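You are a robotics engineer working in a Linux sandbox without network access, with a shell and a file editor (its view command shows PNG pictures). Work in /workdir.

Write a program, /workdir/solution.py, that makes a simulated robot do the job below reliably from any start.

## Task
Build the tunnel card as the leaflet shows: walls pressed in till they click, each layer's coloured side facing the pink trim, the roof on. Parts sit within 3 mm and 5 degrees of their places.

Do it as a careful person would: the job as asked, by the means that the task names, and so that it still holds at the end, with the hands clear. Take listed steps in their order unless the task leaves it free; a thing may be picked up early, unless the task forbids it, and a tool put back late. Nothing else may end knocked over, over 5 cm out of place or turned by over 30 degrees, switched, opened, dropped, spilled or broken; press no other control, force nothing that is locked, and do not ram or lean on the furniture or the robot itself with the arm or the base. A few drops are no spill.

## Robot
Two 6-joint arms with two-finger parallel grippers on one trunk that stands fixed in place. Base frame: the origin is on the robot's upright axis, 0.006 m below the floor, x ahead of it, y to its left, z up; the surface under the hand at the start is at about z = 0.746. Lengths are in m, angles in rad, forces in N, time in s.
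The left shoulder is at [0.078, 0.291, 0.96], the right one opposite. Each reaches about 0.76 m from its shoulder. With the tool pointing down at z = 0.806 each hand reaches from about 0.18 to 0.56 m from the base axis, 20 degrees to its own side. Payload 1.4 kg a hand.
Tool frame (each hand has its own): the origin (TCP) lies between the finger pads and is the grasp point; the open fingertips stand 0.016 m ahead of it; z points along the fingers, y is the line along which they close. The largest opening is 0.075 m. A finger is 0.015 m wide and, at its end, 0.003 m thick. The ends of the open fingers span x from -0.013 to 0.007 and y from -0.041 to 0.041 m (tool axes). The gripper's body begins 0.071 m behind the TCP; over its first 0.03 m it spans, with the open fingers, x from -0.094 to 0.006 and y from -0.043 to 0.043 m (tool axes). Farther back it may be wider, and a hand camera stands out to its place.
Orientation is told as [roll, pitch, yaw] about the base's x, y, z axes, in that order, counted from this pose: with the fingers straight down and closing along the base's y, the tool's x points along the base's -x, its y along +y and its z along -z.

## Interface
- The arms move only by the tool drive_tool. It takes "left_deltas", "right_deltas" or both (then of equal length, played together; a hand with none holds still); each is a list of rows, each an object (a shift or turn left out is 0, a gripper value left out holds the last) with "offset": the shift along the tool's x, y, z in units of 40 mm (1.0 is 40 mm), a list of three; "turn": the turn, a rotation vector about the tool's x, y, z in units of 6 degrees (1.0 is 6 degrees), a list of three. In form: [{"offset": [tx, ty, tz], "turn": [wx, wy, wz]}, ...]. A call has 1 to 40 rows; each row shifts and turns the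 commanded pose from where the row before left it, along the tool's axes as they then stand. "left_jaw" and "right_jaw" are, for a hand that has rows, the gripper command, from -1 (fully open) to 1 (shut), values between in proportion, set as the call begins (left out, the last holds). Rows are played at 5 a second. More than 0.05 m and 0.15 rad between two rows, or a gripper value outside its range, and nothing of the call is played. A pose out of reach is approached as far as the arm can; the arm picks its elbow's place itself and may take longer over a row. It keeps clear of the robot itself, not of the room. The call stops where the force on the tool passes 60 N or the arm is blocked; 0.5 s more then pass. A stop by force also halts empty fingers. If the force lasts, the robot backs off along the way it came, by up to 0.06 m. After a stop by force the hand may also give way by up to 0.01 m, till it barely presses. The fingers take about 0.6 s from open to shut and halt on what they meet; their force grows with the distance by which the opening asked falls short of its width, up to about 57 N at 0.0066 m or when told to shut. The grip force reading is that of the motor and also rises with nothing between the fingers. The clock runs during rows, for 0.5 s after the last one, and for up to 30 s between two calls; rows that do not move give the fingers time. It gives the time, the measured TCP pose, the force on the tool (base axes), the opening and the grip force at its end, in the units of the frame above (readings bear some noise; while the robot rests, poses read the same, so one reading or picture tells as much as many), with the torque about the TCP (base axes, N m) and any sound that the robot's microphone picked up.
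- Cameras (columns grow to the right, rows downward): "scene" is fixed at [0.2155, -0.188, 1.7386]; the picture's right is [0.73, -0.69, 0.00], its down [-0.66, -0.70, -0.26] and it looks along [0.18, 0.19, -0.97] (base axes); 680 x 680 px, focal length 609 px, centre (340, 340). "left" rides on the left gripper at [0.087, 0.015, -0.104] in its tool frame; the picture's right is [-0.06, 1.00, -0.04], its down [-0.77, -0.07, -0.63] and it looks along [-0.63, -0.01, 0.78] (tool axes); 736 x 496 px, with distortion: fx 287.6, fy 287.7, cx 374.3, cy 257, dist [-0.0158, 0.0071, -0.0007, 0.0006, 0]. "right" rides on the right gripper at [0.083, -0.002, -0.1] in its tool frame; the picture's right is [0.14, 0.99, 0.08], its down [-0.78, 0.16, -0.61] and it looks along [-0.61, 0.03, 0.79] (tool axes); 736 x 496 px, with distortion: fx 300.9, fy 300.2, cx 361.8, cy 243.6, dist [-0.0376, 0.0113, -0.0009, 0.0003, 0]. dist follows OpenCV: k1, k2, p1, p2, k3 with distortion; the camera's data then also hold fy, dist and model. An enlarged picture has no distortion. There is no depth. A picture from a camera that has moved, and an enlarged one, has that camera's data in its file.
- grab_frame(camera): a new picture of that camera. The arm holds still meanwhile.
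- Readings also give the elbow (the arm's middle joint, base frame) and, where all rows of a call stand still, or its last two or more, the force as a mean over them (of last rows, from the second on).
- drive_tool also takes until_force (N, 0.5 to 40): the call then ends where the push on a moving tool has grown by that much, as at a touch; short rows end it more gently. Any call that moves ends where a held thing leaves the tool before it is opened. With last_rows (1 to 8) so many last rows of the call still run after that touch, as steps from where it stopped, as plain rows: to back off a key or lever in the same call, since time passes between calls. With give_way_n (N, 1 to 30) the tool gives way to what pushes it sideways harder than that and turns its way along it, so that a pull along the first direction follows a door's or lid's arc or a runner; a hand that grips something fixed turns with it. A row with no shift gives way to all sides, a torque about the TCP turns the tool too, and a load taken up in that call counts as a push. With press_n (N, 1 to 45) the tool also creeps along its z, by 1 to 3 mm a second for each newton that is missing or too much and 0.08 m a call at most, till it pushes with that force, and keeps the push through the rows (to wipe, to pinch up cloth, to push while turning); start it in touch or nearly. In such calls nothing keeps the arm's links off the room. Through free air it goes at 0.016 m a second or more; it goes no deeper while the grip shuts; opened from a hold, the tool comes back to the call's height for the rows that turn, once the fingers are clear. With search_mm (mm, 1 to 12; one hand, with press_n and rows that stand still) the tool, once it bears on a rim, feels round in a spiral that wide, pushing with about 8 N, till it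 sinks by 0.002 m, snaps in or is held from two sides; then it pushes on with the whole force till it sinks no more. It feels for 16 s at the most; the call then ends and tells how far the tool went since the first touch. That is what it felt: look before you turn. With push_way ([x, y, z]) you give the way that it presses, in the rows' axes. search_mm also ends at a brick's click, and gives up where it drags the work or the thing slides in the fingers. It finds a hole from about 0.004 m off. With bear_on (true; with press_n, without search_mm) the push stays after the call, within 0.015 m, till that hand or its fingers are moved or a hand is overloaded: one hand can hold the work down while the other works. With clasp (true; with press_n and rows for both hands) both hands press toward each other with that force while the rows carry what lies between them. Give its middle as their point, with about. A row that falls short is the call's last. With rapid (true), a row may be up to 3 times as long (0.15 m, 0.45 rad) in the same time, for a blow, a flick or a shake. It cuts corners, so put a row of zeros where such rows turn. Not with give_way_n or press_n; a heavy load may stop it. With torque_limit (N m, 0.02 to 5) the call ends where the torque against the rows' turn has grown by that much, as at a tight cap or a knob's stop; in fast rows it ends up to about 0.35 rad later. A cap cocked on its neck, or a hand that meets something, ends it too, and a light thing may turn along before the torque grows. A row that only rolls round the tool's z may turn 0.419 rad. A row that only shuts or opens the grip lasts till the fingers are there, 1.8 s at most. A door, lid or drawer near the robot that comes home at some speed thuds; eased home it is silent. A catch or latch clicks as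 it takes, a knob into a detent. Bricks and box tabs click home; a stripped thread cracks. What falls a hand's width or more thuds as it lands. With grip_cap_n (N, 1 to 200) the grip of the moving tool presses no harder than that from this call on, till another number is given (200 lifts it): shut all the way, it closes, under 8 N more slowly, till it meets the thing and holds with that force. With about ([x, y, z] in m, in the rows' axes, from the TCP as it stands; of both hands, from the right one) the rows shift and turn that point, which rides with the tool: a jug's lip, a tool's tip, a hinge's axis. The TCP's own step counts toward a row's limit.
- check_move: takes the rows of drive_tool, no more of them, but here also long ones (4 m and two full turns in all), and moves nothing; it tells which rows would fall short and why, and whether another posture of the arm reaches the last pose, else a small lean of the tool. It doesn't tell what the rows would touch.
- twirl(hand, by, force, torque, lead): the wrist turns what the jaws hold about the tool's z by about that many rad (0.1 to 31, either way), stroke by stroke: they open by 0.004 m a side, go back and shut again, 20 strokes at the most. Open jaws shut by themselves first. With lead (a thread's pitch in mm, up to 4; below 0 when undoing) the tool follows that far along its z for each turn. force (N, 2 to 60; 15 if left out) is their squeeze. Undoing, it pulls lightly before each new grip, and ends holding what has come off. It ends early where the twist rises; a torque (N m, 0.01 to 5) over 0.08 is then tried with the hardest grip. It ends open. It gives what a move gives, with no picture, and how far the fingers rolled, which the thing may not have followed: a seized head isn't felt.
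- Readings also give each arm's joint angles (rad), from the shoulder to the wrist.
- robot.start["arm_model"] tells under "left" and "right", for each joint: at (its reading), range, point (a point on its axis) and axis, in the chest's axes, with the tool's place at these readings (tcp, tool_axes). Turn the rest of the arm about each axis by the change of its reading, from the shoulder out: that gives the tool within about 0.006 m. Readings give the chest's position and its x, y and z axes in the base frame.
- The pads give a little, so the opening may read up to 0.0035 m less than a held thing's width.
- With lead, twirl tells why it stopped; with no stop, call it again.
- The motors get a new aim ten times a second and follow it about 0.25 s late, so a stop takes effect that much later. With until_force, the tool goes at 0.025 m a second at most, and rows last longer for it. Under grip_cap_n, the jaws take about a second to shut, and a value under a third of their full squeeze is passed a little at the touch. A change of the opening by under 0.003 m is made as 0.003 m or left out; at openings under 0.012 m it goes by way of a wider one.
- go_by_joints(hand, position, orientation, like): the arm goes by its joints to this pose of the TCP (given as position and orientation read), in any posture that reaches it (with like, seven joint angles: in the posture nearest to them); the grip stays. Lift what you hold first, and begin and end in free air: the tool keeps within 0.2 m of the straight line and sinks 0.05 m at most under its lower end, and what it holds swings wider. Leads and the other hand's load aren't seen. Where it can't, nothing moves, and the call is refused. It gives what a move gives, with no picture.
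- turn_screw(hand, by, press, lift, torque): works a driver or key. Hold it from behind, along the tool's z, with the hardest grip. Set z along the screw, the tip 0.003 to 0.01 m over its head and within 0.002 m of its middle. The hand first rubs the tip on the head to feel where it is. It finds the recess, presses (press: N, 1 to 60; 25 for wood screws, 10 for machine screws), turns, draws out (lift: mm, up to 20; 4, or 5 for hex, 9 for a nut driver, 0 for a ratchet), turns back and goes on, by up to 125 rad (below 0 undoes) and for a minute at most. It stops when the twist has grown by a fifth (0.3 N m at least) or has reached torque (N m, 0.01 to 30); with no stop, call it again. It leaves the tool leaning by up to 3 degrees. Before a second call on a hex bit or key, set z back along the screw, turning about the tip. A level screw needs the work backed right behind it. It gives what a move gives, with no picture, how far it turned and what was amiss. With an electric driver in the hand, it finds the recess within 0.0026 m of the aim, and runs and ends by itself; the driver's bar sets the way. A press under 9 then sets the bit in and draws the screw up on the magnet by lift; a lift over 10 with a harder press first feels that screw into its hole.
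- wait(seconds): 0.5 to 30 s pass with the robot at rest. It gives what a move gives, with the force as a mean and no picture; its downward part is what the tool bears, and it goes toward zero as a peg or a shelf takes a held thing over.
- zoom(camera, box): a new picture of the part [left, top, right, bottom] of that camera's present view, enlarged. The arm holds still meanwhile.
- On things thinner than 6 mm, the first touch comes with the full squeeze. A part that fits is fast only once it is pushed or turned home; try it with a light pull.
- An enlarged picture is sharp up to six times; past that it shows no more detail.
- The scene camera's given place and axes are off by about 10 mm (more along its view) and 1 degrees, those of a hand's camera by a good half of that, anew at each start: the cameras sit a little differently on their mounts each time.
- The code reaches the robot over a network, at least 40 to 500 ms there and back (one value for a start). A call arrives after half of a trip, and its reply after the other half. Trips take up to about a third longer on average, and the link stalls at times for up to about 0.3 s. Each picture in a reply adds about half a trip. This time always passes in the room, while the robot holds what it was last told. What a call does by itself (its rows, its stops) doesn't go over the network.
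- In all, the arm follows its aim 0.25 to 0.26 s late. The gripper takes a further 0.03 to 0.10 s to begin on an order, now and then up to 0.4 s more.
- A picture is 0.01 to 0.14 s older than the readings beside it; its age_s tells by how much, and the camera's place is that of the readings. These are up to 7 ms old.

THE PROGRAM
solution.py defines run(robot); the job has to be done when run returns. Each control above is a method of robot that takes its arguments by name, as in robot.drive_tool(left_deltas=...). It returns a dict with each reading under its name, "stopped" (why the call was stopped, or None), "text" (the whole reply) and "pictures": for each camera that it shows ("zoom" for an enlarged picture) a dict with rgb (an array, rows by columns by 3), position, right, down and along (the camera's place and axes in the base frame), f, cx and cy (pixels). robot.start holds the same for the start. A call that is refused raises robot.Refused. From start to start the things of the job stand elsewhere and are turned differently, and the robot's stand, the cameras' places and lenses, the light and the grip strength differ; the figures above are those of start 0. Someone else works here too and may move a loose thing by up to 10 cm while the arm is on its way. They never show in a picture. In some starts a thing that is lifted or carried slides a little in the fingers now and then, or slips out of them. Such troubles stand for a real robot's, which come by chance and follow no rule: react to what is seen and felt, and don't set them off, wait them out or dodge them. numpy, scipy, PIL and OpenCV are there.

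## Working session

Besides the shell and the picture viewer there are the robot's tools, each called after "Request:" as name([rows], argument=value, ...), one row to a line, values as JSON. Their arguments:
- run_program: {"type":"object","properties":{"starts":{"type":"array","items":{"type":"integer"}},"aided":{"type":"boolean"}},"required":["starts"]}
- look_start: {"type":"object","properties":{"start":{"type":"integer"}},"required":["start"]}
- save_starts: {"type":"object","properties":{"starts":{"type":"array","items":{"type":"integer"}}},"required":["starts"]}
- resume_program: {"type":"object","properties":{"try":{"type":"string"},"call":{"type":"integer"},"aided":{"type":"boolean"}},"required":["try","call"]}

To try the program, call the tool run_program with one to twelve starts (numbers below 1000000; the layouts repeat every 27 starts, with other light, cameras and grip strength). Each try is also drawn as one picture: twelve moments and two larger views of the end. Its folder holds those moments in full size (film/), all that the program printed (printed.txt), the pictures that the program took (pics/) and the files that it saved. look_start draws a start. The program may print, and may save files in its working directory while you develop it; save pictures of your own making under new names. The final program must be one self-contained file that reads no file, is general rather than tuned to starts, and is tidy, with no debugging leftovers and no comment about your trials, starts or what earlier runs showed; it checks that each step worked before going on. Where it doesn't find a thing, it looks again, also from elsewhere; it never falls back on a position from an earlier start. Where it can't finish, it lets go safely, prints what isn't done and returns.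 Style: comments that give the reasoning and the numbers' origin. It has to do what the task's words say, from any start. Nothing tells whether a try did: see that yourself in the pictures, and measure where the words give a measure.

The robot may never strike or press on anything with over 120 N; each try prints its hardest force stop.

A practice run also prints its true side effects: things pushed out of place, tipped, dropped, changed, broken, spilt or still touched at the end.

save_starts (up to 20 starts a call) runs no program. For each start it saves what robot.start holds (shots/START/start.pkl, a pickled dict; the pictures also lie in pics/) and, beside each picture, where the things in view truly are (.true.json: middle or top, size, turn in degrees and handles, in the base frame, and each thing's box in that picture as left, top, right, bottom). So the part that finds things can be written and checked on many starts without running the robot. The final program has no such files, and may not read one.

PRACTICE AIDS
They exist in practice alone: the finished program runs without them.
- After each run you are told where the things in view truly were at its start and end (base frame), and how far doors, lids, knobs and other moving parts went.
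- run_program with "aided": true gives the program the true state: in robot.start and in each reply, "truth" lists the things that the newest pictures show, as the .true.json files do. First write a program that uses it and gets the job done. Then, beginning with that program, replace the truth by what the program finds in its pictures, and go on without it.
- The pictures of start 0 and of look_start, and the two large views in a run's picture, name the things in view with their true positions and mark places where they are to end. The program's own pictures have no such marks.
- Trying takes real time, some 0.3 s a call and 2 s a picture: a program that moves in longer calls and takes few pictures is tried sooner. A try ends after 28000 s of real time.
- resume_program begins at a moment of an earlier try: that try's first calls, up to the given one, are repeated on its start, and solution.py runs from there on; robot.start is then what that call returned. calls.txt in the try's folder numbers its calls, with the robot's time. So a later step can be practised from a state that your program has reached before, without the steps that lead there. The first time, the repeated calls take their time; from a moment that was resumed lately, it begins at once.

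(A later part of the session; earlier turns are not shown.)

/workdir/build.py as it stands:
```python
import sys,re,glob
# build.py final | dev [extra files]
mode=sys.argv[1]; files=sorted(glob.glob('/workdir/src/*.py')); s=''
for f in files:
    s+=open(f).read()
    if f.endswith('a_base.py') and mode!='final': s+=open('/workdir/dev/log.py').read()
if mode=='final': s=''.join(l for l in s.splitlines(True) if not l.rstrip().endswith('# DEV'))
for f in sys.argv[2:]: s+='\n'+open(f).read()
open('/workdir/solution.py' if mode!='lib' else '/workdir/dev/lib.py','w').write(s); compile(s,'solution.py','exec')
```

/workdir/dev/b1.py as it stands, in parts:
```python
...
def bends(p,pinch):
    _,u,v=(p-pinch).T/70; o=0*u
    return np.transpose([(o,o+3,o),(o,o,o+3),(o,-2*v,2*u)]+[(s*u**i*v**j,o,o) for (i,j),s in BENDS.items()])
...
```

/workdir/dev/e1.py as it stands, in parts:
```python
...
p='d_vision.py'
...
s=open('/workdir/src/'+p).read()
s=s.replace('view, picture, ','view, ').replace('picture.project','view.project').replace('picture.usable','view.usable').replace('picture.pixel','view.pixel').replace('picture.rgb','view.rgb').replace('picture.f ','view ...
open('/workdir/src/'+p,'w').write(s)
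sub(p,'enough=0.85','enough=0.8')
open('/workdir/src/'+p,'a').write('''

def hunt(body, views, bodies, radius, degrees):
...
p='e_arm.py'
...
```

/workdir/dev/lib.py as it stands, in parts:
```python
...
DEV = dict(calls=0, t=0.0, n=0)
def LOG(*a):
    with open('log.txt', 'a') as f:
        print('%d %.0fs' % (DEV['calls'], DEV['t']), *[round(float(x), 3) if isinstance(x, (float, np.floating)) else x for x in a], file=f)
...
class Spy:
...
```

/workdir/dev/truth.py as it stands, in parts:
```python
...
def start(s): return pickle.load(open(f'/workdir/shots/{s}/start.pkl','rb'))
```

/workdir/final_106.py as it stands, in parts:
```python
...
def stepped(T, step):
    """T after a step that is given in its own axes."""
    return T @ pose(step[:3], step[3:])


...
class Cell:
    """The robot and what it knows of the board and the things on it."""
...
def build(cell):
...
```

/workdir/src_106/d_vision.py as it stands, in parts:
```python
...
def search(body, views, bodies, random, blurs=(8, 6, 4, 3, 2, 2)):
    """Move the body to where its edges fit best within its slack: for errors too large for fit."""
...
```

Request:
run_program(starts=[190,191,192,193,194,195,196,197,198,199,200,201])

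```text
start 190: the program ran to its end; ended at 598 s after 417 calls; force stops 0; side effects: none; picture: runs/106_start190/film.png
truly, at the start (base frame, m): orange sky layer middle [0.352, -0.17, 0.783], turned -92.0 degrees; purple hill layer middle [0.526, 0.189, 0.776], turned -92.0 degrees; teal tree layer middle [0.358, 0.195, 0.778], turned -92.0 degrees; pink tulip layer middle [0.432, -0.173, 0.782], turned -92.0 degrees; cream window layer middle [0.438, 0.192, 0.784], turned -92.0 degrees; tunnel card roof middle [0.505, -0.21, 0.754], turned 113.0 degrees; white grooved wall middle [0.454, 0.286, 0.791], turned 77.0 degrees; white grooved wall middle [0.384, -0.291, 0.791], turned 88.0 degrees; tunnel card base middle [0.435, 0.01, 0.746], turned -92.0 degrees; blue project board middle [0.433, 0.01, 0.745], turned -92.0 degrees; tunnel card leaflet middle [0.717, 0.082, 0.865], turned -93.0 degrees
truly, at the end (base frame, m): orange sky layer middle [0.461, 0.006, 0.795], turned -92.0 degrees; purple hill layer middle [0.452, 0.007, 0.788], turned -92.0 degrees; teal tree layer middle [0.443, 0.007, 0.79], turned -92.0 degrees; pink tulip layer middle [0.433, 0.007, 0.793], turned -92.0 degrees; cream window layer middle [0.424, 0.008, 0.795], turned -92.0 degrees; tunnel card roof middle [0.442, 0.008, 0.845], turned -92.0 degrees; white grooved wall middle [0.445, 0.067, 0.794], turned 88.0 degrees; white grooved wall middle [0.44, -0.054, 0.794], turned 88.0 degrees; tunnel card base middle [0.435, 0.007, 0.746], turned -92.0 degrees; blue project board middle [0.433, 0.01, 0.745], turned -92.0 degrees
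The tunnel card is built.

start 191: the program ran to its end; ended at 582 s after 416 calls; force stops 0; side effects: none; picture: runs/106_start191/film.png
truly, at the start (base frame, m): orange sky layer middle [0.35, -0.221, 0.799], turned -93.0 degrees; purple hill layer middle [0.534, 0.14, 0.791], turned -93.0 degrees; teal tree layer middle [0.363, 0.149, 0.794], turned -93.0 degrees; pink tulip layer middle [0.431, -0.225, 0.797], turned -93.0 degrees; cream window layer middle [0.448, 0.145, 0.799], turned -93.0 degrees; tunnel card roof middle [0.517, -0.259, 0.769], turned -93.0 degrees; white grooved wall middle [0.472, 0.265, 0.806], turned 87.0 degrees; white grooved wall middle [0.381, -0.345, 0.806], turned 87.0 degrees; tunnel card base middle [0.438, -0.04, 0.761], turned -93.0 degrees; blue project board middle [0.436, -0.04, 0.76], turned -93.0 degrees; tunnel card leaflet middle [0.723, -0.021, 0.88], turned -94.0 degrees
truly, at the end (base frame, m): orange sky layer middle [0.465, -0.045, 0.81], turned -93.0 degrees; purple hill layer middle [0.456, -0.044, 0.803], turned -93.0 degrees; teal tree layer middle [0.447, -0.043, 0.806], turned -93.0 degrees; pink tulip layer middle [0.437, -0.043, 0.809], turned -93.0 degrees; cream window layer middle [0.427, -0.043, 0.811], turned -93.0 degrees; tunnel card roof middle [0.446, -0.044, 0.861], turned -93.0 degrees; white grooved wall middle [0.45, 0.018, 0.81], turned 87.0 degrees; white grooved wall middle [0.443, -0.105, 0.81], turned 87.0 degrees; tunnel card base middle [0.439, -0.043, 0.761], turned -93.0 degrees; blue project board middle [0.436, -0.04, 0.76], turned -93.0 degrees
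The tunnel card is built.

start 192: the program ran to its end; ended at 994 s after 599 calls; force stops 0; side effects: none; picture: runs/106_start192/film.png
truly, at the start (base frame, m): orange sky layer middle [0.39, -0.247, 0.794], turned -84.0 degrees; purple hill layer middle [0.52, 0.144, 0.786], turned -84.0 degrees; teal tree layer middle [0.348, 0.127, 0.789], turned -84.0 degrees; pink tulip layer middle [0.474, -0.238, 0.792], turned -84.0 degrees; cream window layer middle [0.432, 0.135, 0.794], turned -84.0 degrees; tunnel card roof middle [0.566, -0.259, 0.763], turned -84.0 degrees; white grooved wall middle [0.422, 0.285, 0.801], turned 90.0 degrees; white grooved wall middle [0.442, -0.366, 0.801], turned 96.0 degrees; tunnel card base middle [0.453, -0.052, 0.755], turned -84.0 degrees; blue project board middle [0.451, -0.052, 0.754], turned -84.0 degrees; tunnel card leaflet middle [0.726, -0.035, 0.874], turned -84.0 degrees
truly, at the end (base frame, m): orange sky layer middle [0.483, -0.064, 0.805], turned -86.0 degrees; purple hill layer middle [0.474, -0.065, 0.798], turned -86.0 degrees; teal tree layer middle [0.464, -0.066, 0.801], turned -86.0 degrees; pink tulip layer middle [0.454, -0.066, 0.804], turned -86.0 degrees; cream window layer middle [0.445, -0.067, 0.806], turned -87.0 degrees; tunnel card roof middle [0.465, -0.065, 0.857], turned -86.0 degrees; white grooved wall middle [0.46, -0.004, 0.805], turned 93.0 degrees; white grooved wall middle [0.468, -0.128, 0.805], turned 94.0 degrees; tunnel card base middle [0.456, -0.066, 0.755], turned -86.0 degrees; blue project board middle [0.451, -0.052, 0.754], turned -84.0 degrees
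The tunnel card is built.

start 193: the program ran to its end; ended at 646 s after 453 calls; force stops 0; side effects: none; picture: runs/106_start193/film.png
truly, at the start (base frame, m): orange sky layer middle [0.315, -0.2, 0.787], turned -97.0 degrees; purple hill layer middle [0.511, 0.133, 0.78], turned -97.0 degrees; teal tree layer middle [0.35, 0.151, 0.783], turned -97.0 degrees; pink tulip layer middle [0.393, -0.209, 0.786], turned -97.0 degrees; cream window layer middle [0.429, 0.142, 0.788], turned -97.0 degrees; tunnel card roof middle [0.473, -0.246, 0.759], turned -97.0 degrees; white grooved wall middle [0.46, 0.255, 0.794], turned 83.0 degrees; white grooved wall middle [0.338, -0.32, 0.794], turned 83.0 degrees; tunnel card base middle [0.41, -0.033, 0.751], turned -97.0 degrees; blue project board middle [0.408, -0.033, 0.75], turned -97.0 degrees
truly, at the end (base frame, m): orange sky layer middle [0.435, -0.038, 0.798], turned -97.0 degrees; purple hill layer middle [0.426, -0.036, 0.792], turned -97.0 degrees; teal tree layer middle [0.417, -0.036, 0.794], turned -97.0 degrees; pink tulip layer middle [0.408, -0.034, 0.797], turned -97.0 degrees; cream window layer middle [0.399, -0.033, 0.799], turned -97.0 degrees; tunnel card roof middle [0.416, -0.035, 0.847], turned -97.0 degrees; white grooved wall middle [0.423, 0.023, 0.798], turned 83.0 degrees; white grooved wall middle [0.41, -0.094, 0.798], turned 83.0 degrees; tunnel card base middle [0.409, -0.035, 0.751], turned -97.0 degrees; blue project board middle [0.408, -0.033, 0.75], turned -97.0 degrees
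The tunnel card is built.

start 194: the program ran to its end; ended at 755 s after 558 calls; force stops 0; side effects: none; picture: runs/106_start194/film.png
truly, at the start (base frame, m): orange sky layer middle [0.366, -0.279, 0.793], turned -87.0 degrees; purple hill layer middle [0.51, 0.106, 0.785], turned -87.0 degrees; teal tree layer middle [0.337, 0.096, 0.788], turned -87.0 degrees; pink tulip layer middle [0.448, -0.274, 0.792], turned -87.0 degrees; cream window layer middle [0.422, 0.101, 0.794], turned -87.0 degrees; tunnel card roof middle [0.533, -0.324, 0.762], turned 100.0 degrees; white grooved wall middle [0.434, 0.225, 0.8], turned 93.0 degrees; white grooved wall middle [0.41, -0.4, 0.8], turned 93.0 degrees; tunnel card base middle [0.434, -0.087, 0.754], turned -87.0 degrees; blue project board middle [0.432, -0.087, 0.753], turned -87.0 degrees
truly, at the end (base frame, m): orange sky layer middle [0.426, -0.085, 0.805], turned -92.0 degrees; purple hill layer middle [0.416, -0.085, 0.797], turned -92.0 degrees; teal tree layer middle [0.407, -0.085, 0.8], turned -92.0 degrees; pink tulip layer middle [0.397, -0.085, 0.803], turned -92.0 degrees; cream window layer middle [0.388, -0.084, 0.805], turned -92.0 degrees; tunnel card roof middle [0.406, -0.085, 0.856], turned 88.0 degrees; white grooved wall middle [0.409, -0.023, 0.804], turned 88.0 degrees; white grooved wall middle [0.404, -0.147, 0.804], turned 88.0 degrees; tunnel card base middle [0.399, -0.085, 0.754], turned -92.0 degrees; blue project board middle [0.397, -0.083, 0.753], turned -92.0 degrees
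Setback: the right arm was stopped in row 6 (right hand): the held thing left the tool; the commanded pose is now the measured one.
The tunnel card is built.

start 195: the program ran to its end; ended at 733 s after 496 calls; force stops 0; side effects: none; picture: runs/106_start195/film.png
truly, at the start (base frame, m): orange sky layer middle [0.358, -0.216, 0.796], turned -94.0 degrees; purple hill layer middle [0.549, 0.144, 0.788], turned -94.0 degrees; teal tree layer middle [0.379, 0.155, 0.791], turned -94.0 degrees; pink tulip layer middle [0.443, -0.221, 0.794], turned -94.0 degrees; cream window layer middle [0.46, 0.149, 0.796], turned -94.0 degrees; tunnel card roof middle [0.529, -0.256, 0.765], turned -94.0 degrees; white grooved wall middle [0.489, 0.27, 0.803], turned 86.0 degrees; white grooved wall middle [0.391, -0.34, 0.803], turned 86.0 degrees; tunnel card base middle [0.452, -0.036, 0.758], turned -94.0 degrees; blue project board middle [0.45, -0.036, 0.757], turned -94.0 degrees
truly, at the end (base frame, m): orange sky layer middle [0.478, -0.041, 0.807], turned -94.0 degrees; purple hill layer middle [0.468, -0.04, 0.8], turned -94.0 degrees; teal tree layer middle [0.459, -0.04, 0.802], turned -94.0 degrees; pink tulip layer middle [0.449, -0.039, 0.806], turned -94.0 degrees; cream window layer middle [0.439, -0.039, 0.808], turned -94.0 degrees; tunnel card roof middle [0.459, -0.04, 0.858], turned -94.0 degrees; white grooved wall middle [0.462, 0.022, 0.807], turned 87.0 degrees; white grooved wall middle [0.454, -0.101, 0.807], turned 86.0 degrees; tunnel card base middle [0.451, -0.039, 0.758], turned -94.0 degrees; blue project board middle [0.45, -0.036, 0.757], turned -94.0 degrees
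The tunnel card is built.

start 196: the program ran to its end; ended at 664 s after 474 calls; force stops 0; side effects: none; picture: runs/106_start196/film.png
truly, at the start (base frame, m): orange sky layer middle [0.37, -0.33, 0.791], turned -93.0 degrees; purple hill layer middle [0.549, 0.024, 0.784], turned -93.0 degrees; teal tree layer middle [0.383, 0.031, 0.786], turned -93.0 degrees; pink tulip layer middle [0.452, -0.334, 0.79], turned -93.0 degrees; cream window layer middle [0.463, 0.027, 0.792], turned -93.0 degrees; tunnel card roof middle [0.536, -0.366, 0.762], turned -93.0 degrees; white grooved wall middle [0.502, 0.145, 0.798], turned 88.0 degrees; white grooved wall middle [0.392, -0.427, 0.798], turned 88.0 degrees; tunnel card base middle [0.457, -0.153, 0.754], turned -93.0 degrees; blue project board middle [0.456, -0.153, 0.753], turned -93.0 degrees
truly, at the end (base frame, m): orange sky layer middle [0.484, -0.155, 0.802], turned -93.0 degrees; purple hill layer middle [0.475, -0.155, 0.795], turned -93.0 degrees; teal tree layer middle [0.466, -0.155, 0.798], turned -93.0 degrees; pink tulip layer middle [0.456, -0.154, 0.801], turned -93.0 degrees; cream window layer middle [0.447, -0.154, 0.803], turned -93.0 degrees; tunnel card roof middle [0.465, -0.154, 0.852], turned -93.0 degrees; white grooved wall middle [0.468, -0.095, 0.802], turned 87.0 degrees; white grooved wall middle [0.462, -0.215, 0.802], turned 87.0 degrees; tunnel card base middle [0.458, -0.154, 0.754], turned -93.0 degrees; blue project board middle [0.456, -0.153, 0.753], turned -93.0 degrees; beech feed block middle [0.437, 0.585, 0.768], turned -133.0 degrees
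The tunnel card is built.

start 197: the program ran to its end; ended at 672 s after 446 calls; force stops 0; side effects: none; picture: runs/106_start197/film.png
truly, at the start (base frame, m): orange sky layer middle [0.405, -0.31, 0.797], turned -92.0 degrees; purple hill layer middle [0.592, 0.062, 0.79], turned -92.0 degrees; teal tree layer middle [0.417, 0.07, 0.792], turned -92.0 degrees; pink tulip layer middle [0.49, -0.314, 0.796], turned -92.0 degrees; cream window layer middle [0.502, 0.066, 0.798], turned -93.0 degrees; tunnel card roof middle [0.589, -0.345, 0.766], turned -129.0 degrees; white grooved wall middle [0.527, 0.19, 0.805], turned 88.0 degrees; white grooved wall middle [0.44, -0.437, 0.805], turned 88.0 degrees; tunnel card base middle [0.496, -0.124, 0.758], turned -92.0 degrees; blue project board middle [0.494, -0.124, 0.757], turned -92.0 degrees
truly, at the end (base frame, m): orange sky layer middle [0.523, -0.128, 0.809], turned -91.0 degrees; purple hill layer middle [0.512, -0.127, 0.802], turned -91.0 degrees; teal tree layer middle [0.503, -0.127, 0.804], turned -91.0 degrees; pink tulip layer middle [0.493, -0.127, 0.808], turned -91.0 degrees; cream window layer middle [0.483, -0.127, 0.81], turned -91.0 degrees; tunnel card roof middle [0.502, -0.128, 0.861], turned -91.0 degrees; white grooved wall middle [0.504, -0.064, 0.809], turned 89.0 degrees; white grooved wall middle [0.502, -0.19, 0.809], turned 89.0 degrees; tunnel card base middle [0.495, -0.127, 0.758], turned -91.0 degrees; blue project board middle [0.494, -0.124, 0.757], turned -92.0 degrees; beech feed block middle [0.493, 0.598, 0.771], turned -116.0 degrees
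Setback: the right arm was stopped in row 6 (right hand): the held thing left the tool; the commanded pose is now the measured one.
The tunnel card is built.

start 198: the program ran to its end; ended at 823 s after 585 calls; force stops 0; side effects: none; picture: runs/106_start198/film.png
truly, at the start (base frame, m): orange sky layer middle [0.439, -0.174, 0.798], turned -85.0 degrees; purple hill layer middle [0.571, 0.207, 0.791], turned -85.0 degrees; teal tree layer middle [0.402, 0.192, 0.793], turned -85.0 degrees; pink tulip layer middle [0.522, -0.166, 0.797], turned -85.0 degrees; cream window layer middle [0.482, 0.199, 0.799], turned -85.0 degrees; tunnel card roof middle [0.607, -0.199, 0.768], turned -119.0 degrees; white grooved wall middle [0.477, 0.295, 0.805], turned 93.0 degrees; white grooved wall middle [0.49, -0.29, 0.805], turned 95.0 degrees; tunnel card base middle [0.503, 0.017, 0.76], turned -85.0 degrees; blue project board middle [0.501, 0.016, 0.759], turned -85.0 degrees
truly, at the end (base frame, m): orange sky layer middle [0.515, 0.011, 0.809], turned -88.0 degrees; purple hill layer middle [0.506, 0.011, 0.802], turned -88.0 degrees; teal tree layer middle [0.496, 0.01, 0.805], turned -88.0 degrees; pink tulip layer middle [0.487, 0.01, 0.808], turned -88.0 degrees; cream window layer middle [0.478, 0.009, 0.81], turned -88.0 degrees; tunnel card roof middle [0.497, 0.01, 0.86], turned -88.0 degrees; white grooved wall middle [0.494, 0.071, 0.809], turned 92.0 degrees; white grooved wall middle [0.498, -0.05, 0.809], turned 92.0 degrees; blue project board middle [0.485, 0.016, 0.759], turned -87.0 degrees; tunnel card base middle [0.488, 0.01, 0.76], turned -88.0 degrees
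The tunnel card is built.

start 199: the program ran to its end; ended at 568 s after 382 calls; force stops 0; side effects: none; picture: runs/106_start199/film.png
truly, at the start (base frame, m): orange sky layer middle [0.403, -0.275, 0.792], turned -90.0 degrees; purple hill layer middle [0.56, 0.076, 0.785], turned -90.0 degrees; teal tree layer middle [0.399, 0.076, 0.788], turned -90.0 degrees; pink tulip layer middle [0.482, -0.275, 0.791], turned -90.0 degrees; cream window layer middle [0.476, 0.076, 0.793], turned -90.0 degrees; tunnel card roof middle [0.566, -0.302, 0.764], turned 90.0 degrees; white grooved wall middle [0.496, 0.166, 0.799], turned 98.0 degrees; white grooved wall middle [0.441, -0.39, 0.799], turned 90.0 degrees; beech feed block middle [0.453, 0.705, 0.77], turned -48.0 degrees; black hand wheel middle [0.551, 0.664, 0.787], turned -92.0 degrees; black bearing clamp middle [0.416, 0.762, 0.752], turned -87.0 degrees
truly, at the end (base frame, m): orange sky layer middle [0.506, -0.101, 0.803], turned -90.0 degrees; purple hill layer middle [0.496, -0.1, 0.796], turned -90.0 degrees; teal tree layer middle [0.488, -0.1, 0.799], turned -90.0 degrees; pink tulip layer middle [0.41, -0.301, 0.761], turned -92.0 degrees; cream window layer middle [0.476, 0.076, 0.793], turned -90.0 degrees; tunnel card roof middle [0.566, -0.302, 0.764], turned 90.0 degrees; white grooved wall middle [0.487, -0.042, 0.803], turned 90.0 degrees; white grooved wall middle [0.487, -0.159, 0.803], turned 90.0 degrees; tunnel card base middle [0.48, -0.101, 0.756], turned -90.0 degrees; blue project board middle [0.478, -0.099, 0.755], turned -90.0 degrees
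Setback: the pink layer is not to be seen in the fingers.
Setback: the pink layer is not to be seen in the fingers.
Setback: the pink layer is not to be seen in the fingers.
Setback: the pink layer is not to be seen in the fingers.
Setback: the pink layer is not to be seen in the fingers.
Not built in: pink layer, cream layer, roof

start 200: the program ran to its end; ended at 1017 s after 609 calls; force stops 0; side effects: none; picture: runs/106_start200/film.png
truly, at the start (base frame, m): orange sky layer middle [0.395, -0.132, 0.791], turned -89.0 degrees; purple hill layer middle [0.556, 0.245, 0.784], turned -89.0 degrees; teal tree layer middle [0.384, 0.242, 0.786], turned -89.0 degrees; pink tulip layer middle [0.478, -0.13, 0.79], turned -89.0 degrees; cream window layer middle [0.469, 0.243, 0.792], turned -89.0 degrees; tunnel card roof middle [0.574, -0.179, 0.76], turned -68.0 degrees; white grooved wall middle [0.486, 0.366, 0.798], turned 91.0 degrees; white grooved wall middle [0.436, -0.254, 0.798], turned 91.0 degrees; tunnel card base middle [0.472, 0.056, 0.753], turned -89.0 degrees; blue project board middle [0.47, 0.056, 0.752], turned -89.0 degrees
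truly, at the end (base frame, m): orange sky layer middle [0.482, 0.051, 0.802], turned -91.0 degrees; purple hill layer middle [0.473, 0.052, 0.795], turned -91.0 degrees; teal tree layer middle [0.463, 0.051, 0.798], turned -91.0 degrees; pink tulip layer middle [0.453, 0.052, 0.801], turned -91.0 degrees; cream window layer middle [0.443, 0.052, 0.803], turned -91.0 degrees; tunnel card roof middle [0.463, 0.052, 0.854], turned 89.0 degrees; white grooved wall middle [0.464, 0.114, 0.802], turned 88.0 degrees; white grooved wall middle [0.461, -0.01, 0.802], turned 89.0 degrees; tunnel card base middle [0.455, 0.052, 0.753], turned -91.0 degrees; blue project board middle [0.453, 0.055, 0.752], turned -92.0 degrees
The tunnel card is built.

start 201: the program ran to its end; ended at 693 s after 509 calls; force stops 0; side effects: none; picture: runs/106_start201/film.png
truly, at the start (base frame, m): orange sky layer middle [0.361, -0.2, 0.791], turned -96.0 degrees; purple hill layer middle [0.561, 0.149, 0.784], turned -96.0 degrees; teal tree layer middle [0.393, 0.165, 0.786], turned -96.0 degrees; pink tulip layer middle [0.444, -0.208, 0.79], turned -96.0 degrees; cream window layer middle [0.473, 0.157, 0.792], turned -95.0 degrees; tunnel card roof middle [0.537, -0.25, 0.761], turned 73.0 degrees; white grooved wall middle [0.505, 0.275, 0.798], turned 84.0 degrees; white grooved wall middle [0.373, -0.322, 0.798], turned 83.0 degrees; tunnel card base middle [0.459, -0.025, 0.754], turned -96.0 degrees; blue project board middle [0.457, -0.025, 0.753], turned -96.0 degrees
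truly, at the end (base frame, m): orange sky layer middle [0.482, -0.034, 0.802], turned -97.0 degrees; purple hill layer middle [0.473, -0.033, 0.795], turned -97.0 degrees; teal tree layer middle [0.464, -0.032, 0.798], turned -97.0 degrees; pink tulip layer middle [0.454, -0.031, 0.801], turned -97.0 degrees; cream window layer middle [0.445, -0.03, 0.803], turned -97.0 degrees; tunnel card roof middle [0.463, -0.033, 0.853], turned 83.0 degrees; white grooved wall middle [0.471, 0.028, 0.802], turned 83.0 degrees; white grooved wall middle [0.456, -0.093, 0.802], turned 83.0 degrees; tunnel card base middle [0.456, -0.031, 0.754], turned -97.0 degrees; blue project board middle [0.457, -0.025, 0.753], turned -96.0 degrees
The tunnel card is built.
```

View /workdir/runs/106_start199/film.png

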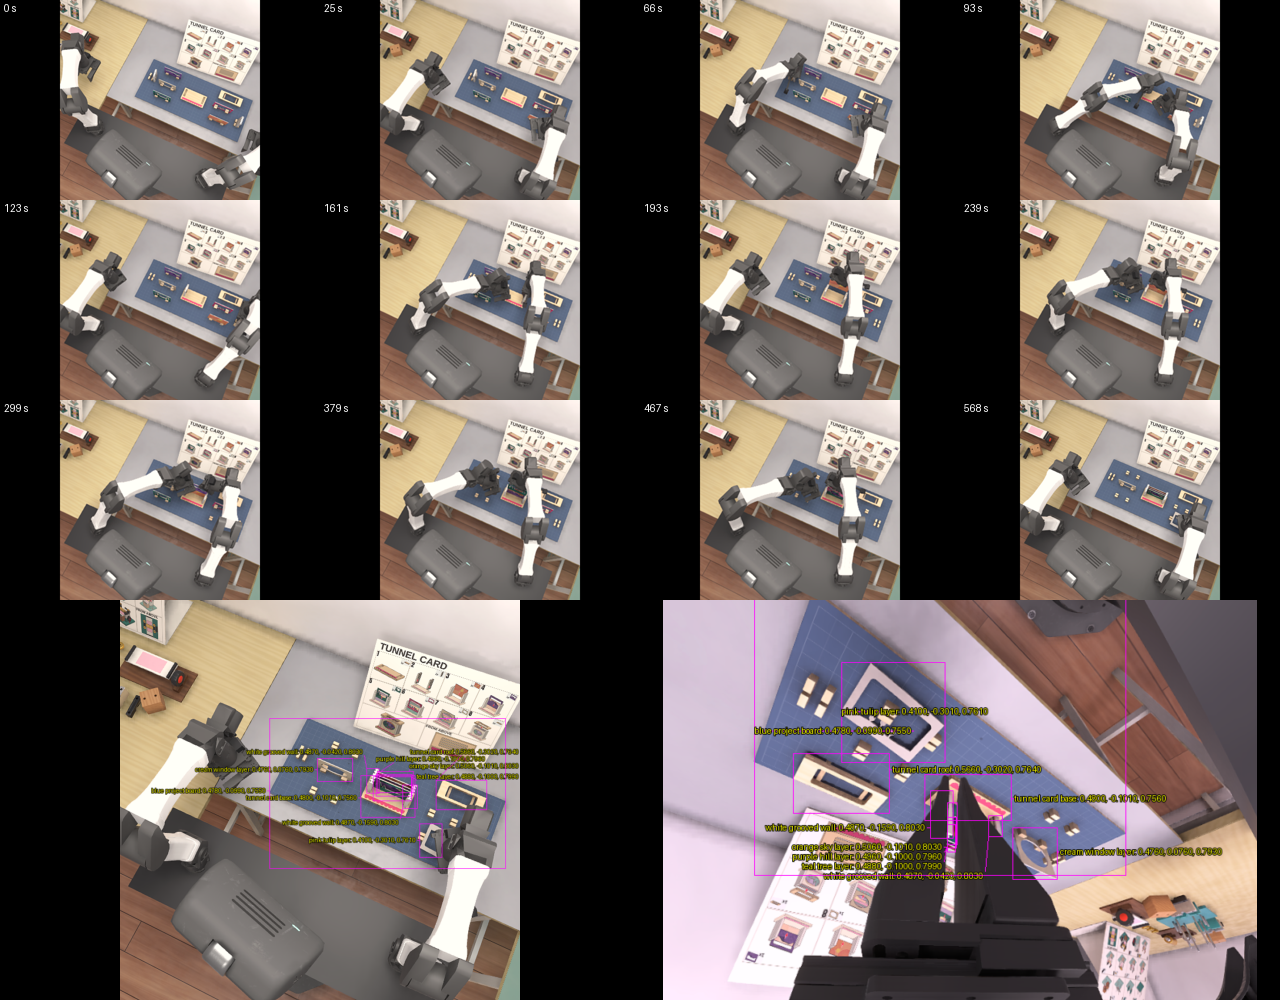

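```bash
cd /workdir && cat runs/106_start199/calls.txt | tail -110 | cut -c1-110 | awk '{printf "%s | ", $0} NR%3==0 {print ""}'; ls runs/106_start199/pics | tail -50 | tr '\n' ' '
```

```text
273 387.4 s zoom | 274 389.1 s drive_tool | 275 390.2 s drive_tool | 
276 391.2 s drive_tool | 277 392.2 s drive_tool | 278 393.2 s drive_tool | 
279 394.3 s drive_tool | 280 395.3 s drive_tool | 281 396.3 s drive_tool | 
282 397.4 s drive_tool | 283 398.4 s drive_tool | 284 399.4 s drive_tool | 
285 400.4 s drive_tool | 286 401.4 s drive_tool | 287 402.4 s drive_tool | 
288 403.4 s drive_tool | 289 404.5 s drive_tool | 290 405.5 s drive_tool | 
291 406.5 s drive_tool | 292 407.6 s drive_tool | 293 408.6 s drive_tool | 
294 409.6 s drive_tool | 295 410.6 s drive_tool | 296 411.6 s drive_tool | 
297 412.7 s drive_tool | 298 413.7 s drive_tool | 299 414.7 s drive_tool | 
300 415.7 s drive_tool | 301 416.7 s drive_tool | 302 417.8 s drive_tool | 
303 418.8 s drive_tool | 304 419.8 s drive_tool | 305 420.8 s drive_tool | 
306 422.4 s drive_tool | 307 424.8 s drive_tool | 308 425.0 s grab_frame | 
309 425.2 s grab_frame | 310 425.6 s zoom | 311 425.8 s zoom | 
312 434.5 s drive_tool | 313 436.7 s drive_tool | 314 436.8 s grab_frame | 
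315 440.4 s drive_tool | 316 441.6 s drive_tool | 317 442.6 s drive_tool | 
318 443.6 s drive_tool | 319 445.2 s drive_tool | 320 447.1 s drive_tool | 
321 451.8 s drive_tool | 322 455.3 s drive_tool | 323 455.4 s grab_frame | 
324 455.7 s grab_frame | 325 457.9 s drive_tool | 326 458.0 s grab_frame | 
327 458.3 s zoom | 328 458.5 s zoom | 329 460.1 s drive_tool | 
330 461.1 s drive_tool | 331 462.1 s drive_tool | 332 463.1 s drive_tool | 
333 464.2 s drive_tool | 334 465.2 s drive_tool | 335 466.2 s drive_tool | 
336 467.2 s drive_tool | 337 467.4 s zoom | 338 467.5 s zoom | 
339 473.3 s drive_tool | 340 474.5 s drive_tool | 341 474.6 s grab_frame | 
342 475.0 s zoom | 343 475.1 s zoom | 344 482.0 s drive_tool | 
345 485.3 s drive_tool | 346 486.5 s drive_tool | 347 490.0 s drive_tool | 
348 490.1 s grab_frame | 349 490.4 s grab_frame | 350 494.7 s grab_frame | 
351 495.0 s zoom | 352 495.2 s zoom | 353 503.2 s drive_tool | 
354 504.2 s drive_tool | 355 507.6 s drive_tool | 356 507.7 s grab_frame | 
357 508.0 s grab_frame | 358 511.7 s grab_frame | 359 512.1 s zoom | 
360 512.2 s zoom | 361 519.7 s drive_tool | 362 520.7 s drive_tool | 
363 524.2 s drive_tool | 364 524.4 s grab_frame | 365 524.6 s grab_frame | 
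366 528.1 s grab_frame | 367 528.5 s zoom | 368 528.8 s zoom | 
369 537.4 s drive_tool | 370 538.4 s drive_tool | 371 542.0 s drive_tool | 
372 542.1 s grab_frame | 373 542.4 s grab_frame | 374 546.1 s grab_frame | 
375 546.4 s zoom | 376 546.5 s zoom | 377 554.2 s drive_tool | 
378 559.4 s drive_tool | 379 561.4 s drive_tool | 380 563.0 s drive_tool | 
381 565.4 s drive_tool | 382 568.1 s drive_tool | 376_zoom.json 376_zoom.png 377_zoom.json 377_zoom.png 380_left.json 380_left.png 381_zoom.json 381_zoom.png 382_zoom.json 382_zoom.png 387_left.json 387_left.png 388_right.json 388_right.png 389_left.json 389_left.png 391_zoom.json 391_zoom.png 392_zoom.json 392_zoom.png 396_left.json 396_left.png 397_right.json 397_right.png 398_left.json 398_left.png 399_zoom.json 399_zoom.png 400_zoom.json 400_zoom.png 405_left.json 405_left.png 406_right.json 406_right.png 407_left.json 407_left.png 408_zoom.json 408_zoom.png 409_zoom.json 409_zoom.png 413_left.json 413_left.png 414_right.json 414_right.png 415_left.json 415_left.png 416_zoom.json 416_zoom.png 417_zoom.json 417_zoom.png 
```

```bash
cd /workdir && ls runs/106_start199/pics | grep png | tail -36 | head -12 | tr '\n' ' '; python3 - <<'EOF'
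import cv2,numpy as np,glob
fs=sorted(glob.glob('/workdir/runs/106_start199/pics/*.png'))
names=['376_zoom','377_zoom','381_zoom','382_zoom','391_zoom','392_zoom']
im=[cv2.resize(cv2.imread('/workdir/runs/106_start199/pics/%s.png'%n),(736,496)) for n in names]
cv2.imwrite('/workdir/m.png',np.vstack([np.hstack(im[i:i+2]) for i in (0,2,4)]))
EOF
```

```text
308_zoom.png 345_left.png 346_right.png 347_zoom.png 348_zoom.png 351_right.png 361_left.png 362_right.png 364_left.png 365_zoom.png 366_zoom.png 376_zoom.png 
```

View /workdir/m.png

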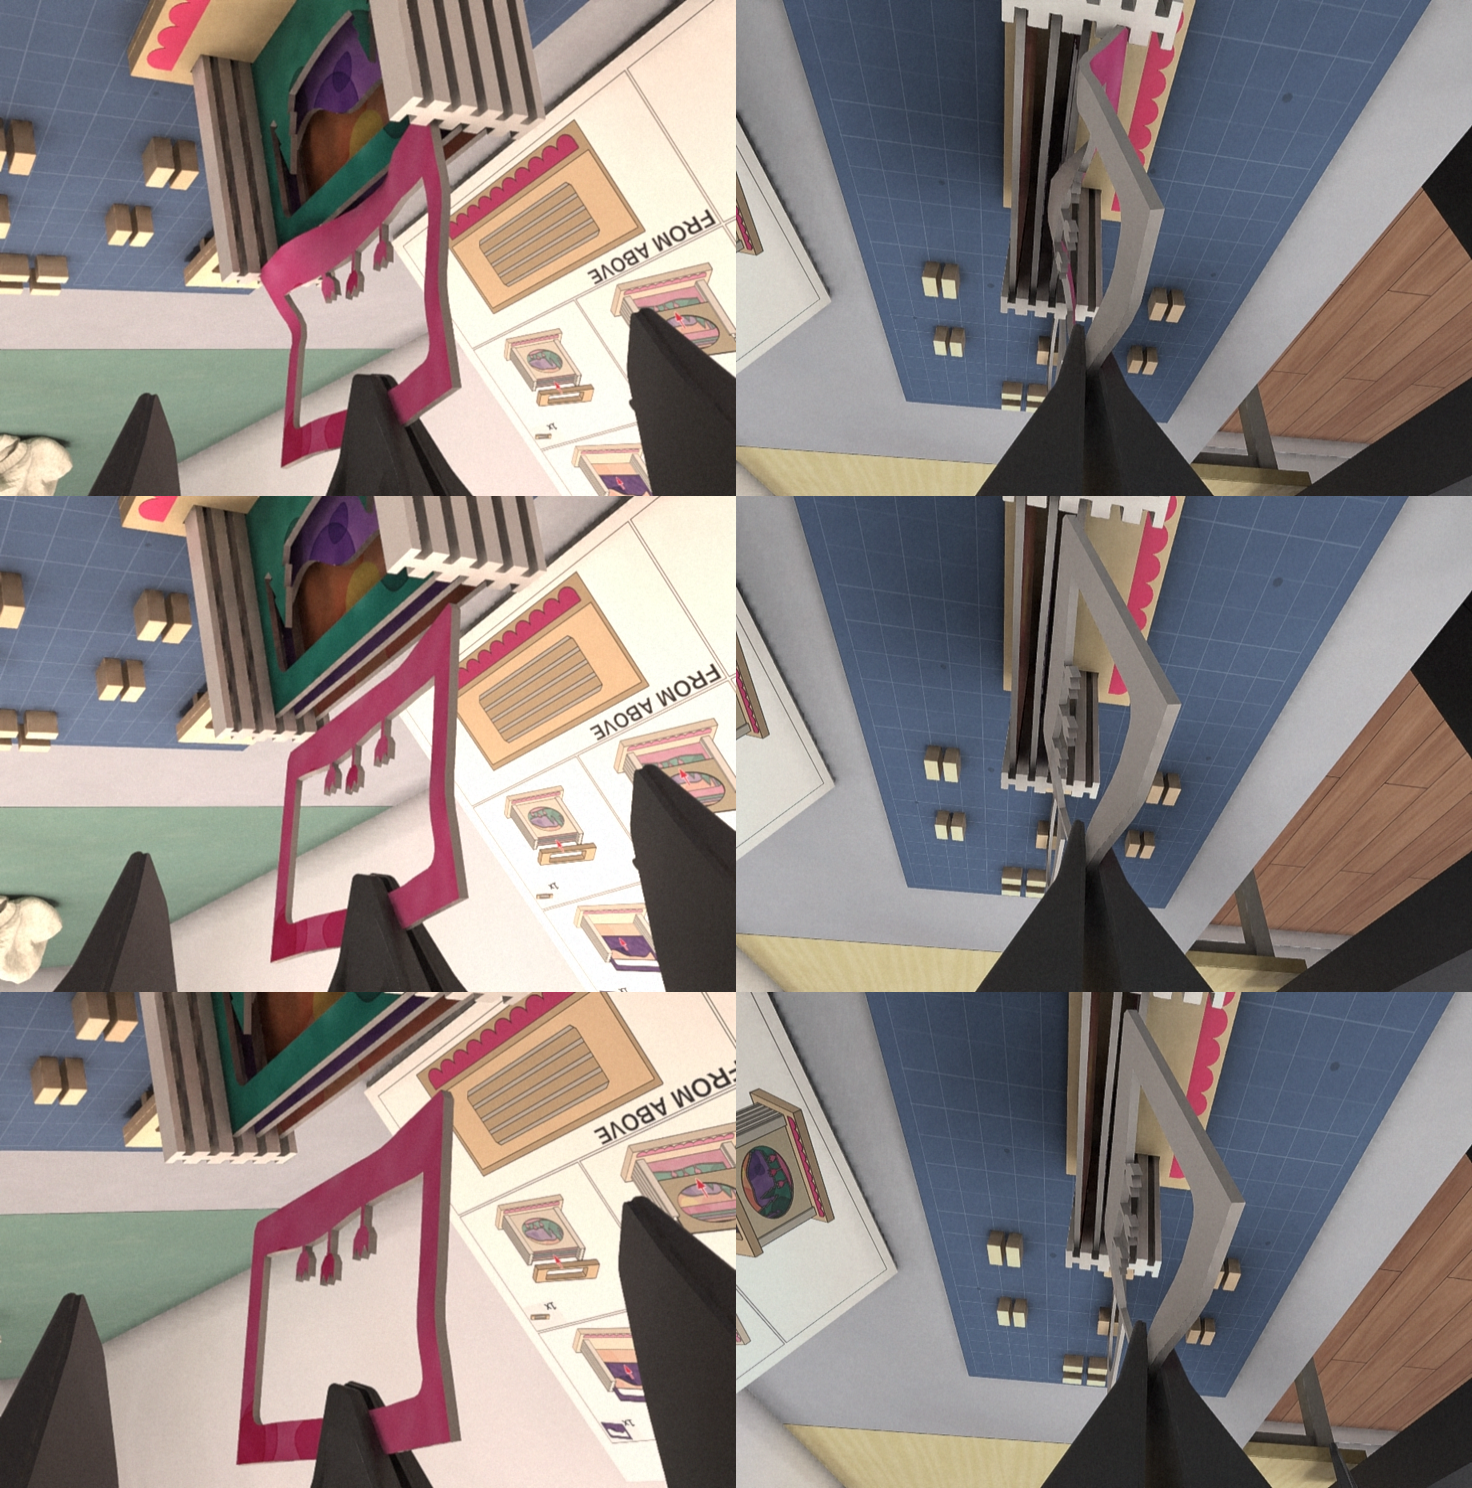

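```bash
cd /workdir; cat > dev/miss.py <<'EOF'
import glob,re,collections,numpy as np,sys
lo=int(sys.argv[1]); st=collections.defaultdict(list); bends=collections.defaultdict(list); tro=collections.Counter(); n=0
for f in sorted(glob.glob('/workdir/runs/*/log.txt')):
    r=f.split('/')[-2]
    if int(r[:3])<lo: continue
    n+=1; mx=collections.defaultdict(float)
    for l in open(f):
        m=re.search(r' IN (.*) (\d+)$',l.strip())
        if m: st[m[1]].append(int(m[2]))
        m=re.search(r'watch (\w+) layer .* bend ([\d.]+)',l)
        if m: mx[m[1]]=max(mx[m[1]],float(m[2]))
        if 'TROUBLE' in l and 'to be seen in the f' in l: tro[r,l.split('TROUBLE')[1].strip()[:16]]+=1
    for k in mx: bends[k].append(mx[k])
print(n)
for k,v in st.items(): print(k,len(v),np.bincount(v))
for k,v in bends.items(): print(k,np.percentile(v,[50,75,90,95,100]).round(1))
print(tro)
EOF
python3 dev/miss.py 80; cat dev/log.py | head -60
```

```text
107
left wall 85 [72 13]
right wall 72 [61 11]
orange layer 61 [42 13  5  1]
purple layer 101 [58 29  8  4  0  0  1  1]
teal layer 64 [51  8  2  3]
pink layer 55 [34 14  5  1  1]
cream layer 52 [47  5]
roof 49 [48  1]
orange [0.2 0.5 0.8 1.6 8.8]
purple [ 0.9  4.3 12.  18.6 31.2]
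teal [ 0.4  0.9  6.  18.4 28.6]
pink [ 0.8  4.2 13.2 16.5 23.6]
cream [ 0.3  0.4  0.7  5.9 19.4]
Counter({('092_start178', 'the purple layer'): 5, ('093_start124', 'the purple layer'): 2, ('093_start151', 'the purple layer'): 1, ('097_start151', 'the purple layer'): 1})
import pickle, time, traceback
np.set_printoptions(precision=2, suppress=True, linewidth=250)
DEV = dict(calls=0, t=0.0, n=0)
def LOG(*a):
    with open('log.txt', 'a') as f:
        print('%d %.0fs' % (DEV['calls'], DEV['t']), *[round(float(x), 3) if isinstance(x, (float, np.floating)) else x for x in a], file=f)
def SIX(T): return step_between(np.eye(4), T) / [1, 1, 1, DEG, DEG, DEG]
def SNAP(tag, views, bodies):
    DEV['n'] += 1
    with open('snaps.pkl', 'ab') as f:
        pickle.dump(dict(tag=tag, call=DEV['calls'], views=[(v.T, [(v.src, np.packbits(v.usable))]) for v in views], bodies=[(b.name, b.T) for b in bodies]), f)
class Spy:
    def __init__(s, robot): s.r = robot; s.start = robot.start; s.Refused = robot.Refused
    def __getattr__(s, name):
        def call(**k):
            if 'cell' in DEV:
                with open('states.pkl', 'ab') as f: pickle.dump((DEV['calls'], STATE(DEV['cell'])), f)
            DEV['calls'] += 1
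            o = getattr(s.r, name)(**k)
            DEV['t'] = o.get('time', DEV['t'])
            for c, d in o.get('pictures', {}).items(): d['src'] = '%03d_%s' % (DEV['calls'], c)
            if name not in ('zoom', 'grab_frame'):
                extra = [l for l in o['text'].split('\n') if not l.startswith(('time', 'left_', 'right_', 'chest', 'left joints', 'right joints'))]
                if extra or o['stopped']: LOG('  TEXT', extra, o['stopped'])
            with open('calls.pkl', 'ab') as f: pickle.dump((DEV['calls'], name, k, {a: b for a, b in o.items() if a != 'pictures'}), f)
            return o
        return call
def GR(G): return '(%.0f %.0f %.0f|t%.0f to%.0f%s)' % (*G[:3, 3], np.degrees(np.arccos(np.clip(-G[2, 2], -1, 1))), np.degrees(np.arctan2(-G[1, 0], -G[0, 0])), ' flip' if G[2, 0] > 0.01 else '')
def STATE(cell):
    return dict(stand=cell.stand, scale=cell.scale, base=cell.base.T, sight=[(a.name, q, T) for a, q, T in cell.sightings],
                arms=[dict({k: getattr(a, k) for k in ('mount', 'command', 'errors', 'rest', 'grip', 'width')}, held=a.held and a.held.name) for a in cell.arms],
                parts=[(p.kind, p.name, p.T, p.place, p.placed, p.clicked, p.arm and p.arm.name, p.grasp and tuple(p.grasp)) for p in cell.parts])
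def RESTORE(cell, s):
    cell.stand, cell.scale, cell.base.T = s['stand'], s['scale'], s['base']; cell.parts = []
    cell.sightings = [(cell.arms[a == 'right'], q, T) for a, q, T in s['sight']]
    for kind, name, T, place, placed, *more in s['parts']:
        p = Part(kind, name, (0, 0, 0), place[:3, 3]); p.T, p.placed = T, placed; cell.parts.append(p)
        if more: p.clicked, p.arm = more[0], more[1] and cell.arms[more[1] == 'right']
        p.grasp = Grasp(*more[2]) if len(more) > 2 and more[2] else p.grasps[6] if kind == 'wall' else None
        if kind == 'layer': p.shape, p.colour = [(layer_shape(l[1]), l[2]) for l in LAYERS if l[0] in name][0]
    for a, d in zip(cell.arms, s['arms']):
        vars(a).update(d); a.held = next((p for p in cell.parts if p.name == d['held']), None)
        if a.held: a.held.arm = a
        for p in cell.parts:
            if p.arm is a and d.get('grasp') and not p.placed: p.grasp = Grasp(*d['grasp'])
```

```bash
cd /workdir && python3 - <<'EOF'
import cv2,numpy as np,glob
names=['366_zoom','382_zoom','417_zoom']
im=[cv2.resize(cv2.imread('/workdir/runs/106_start199/pics/%s.png'%n),(736,496))[:,180:560] for n in names]
cv2.imwrite('/workdir/m.png',np.hstack(im))
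EOF
cat > dev/xmiss.py <<'EOF'
# practice only: land the flimsy layers on the rim on purpose, twice each, and skip the rest
_peck = peck
def peck(arm, goal):
    k = DEV.setdefault('misses', {}); n = k[arm.held.name] = k.get(arm.held.name, 0) + 1
    if arm.held.kind == 'layer' and n <= 2:
        r = DEV.setdefault('rng', np.random.default_rng(int(arm.cell.robot.start['pictures']['scene']['rgb'].sum())))
        goal = stepped(goal, (r.choice([-1, 1]) * r.uniform(0.8, 1.3), 0, 0, 0, 0, r.normal() * 0.005)); LOG('MISS', arm.held.name)
    _peck(arm, goal)
_survey = survey
def survey(cell):
    _survey(cell)
    order = ['left wall', 'right wall', 'purple layer', 'pink layer', 'teal layer', 'orange layer', 'cream layer', 'roof']
    cell.parts.sort(key=lambda p: order.index(p.name))
_install = install
def install(cell, part):
    if part.name == 'teal layer': raise ValueError('enough')
    _install(cell, part)
def run(robot):
    cell = DEV['cell'] = Cell(Spy(robot))
    try: build(cell)
    except Exception as e: LOG(traceback.format_exc()); print(repr(e))
EOF
python3 build.py dev dev/xmiss.py
```

```text
(no output)
```

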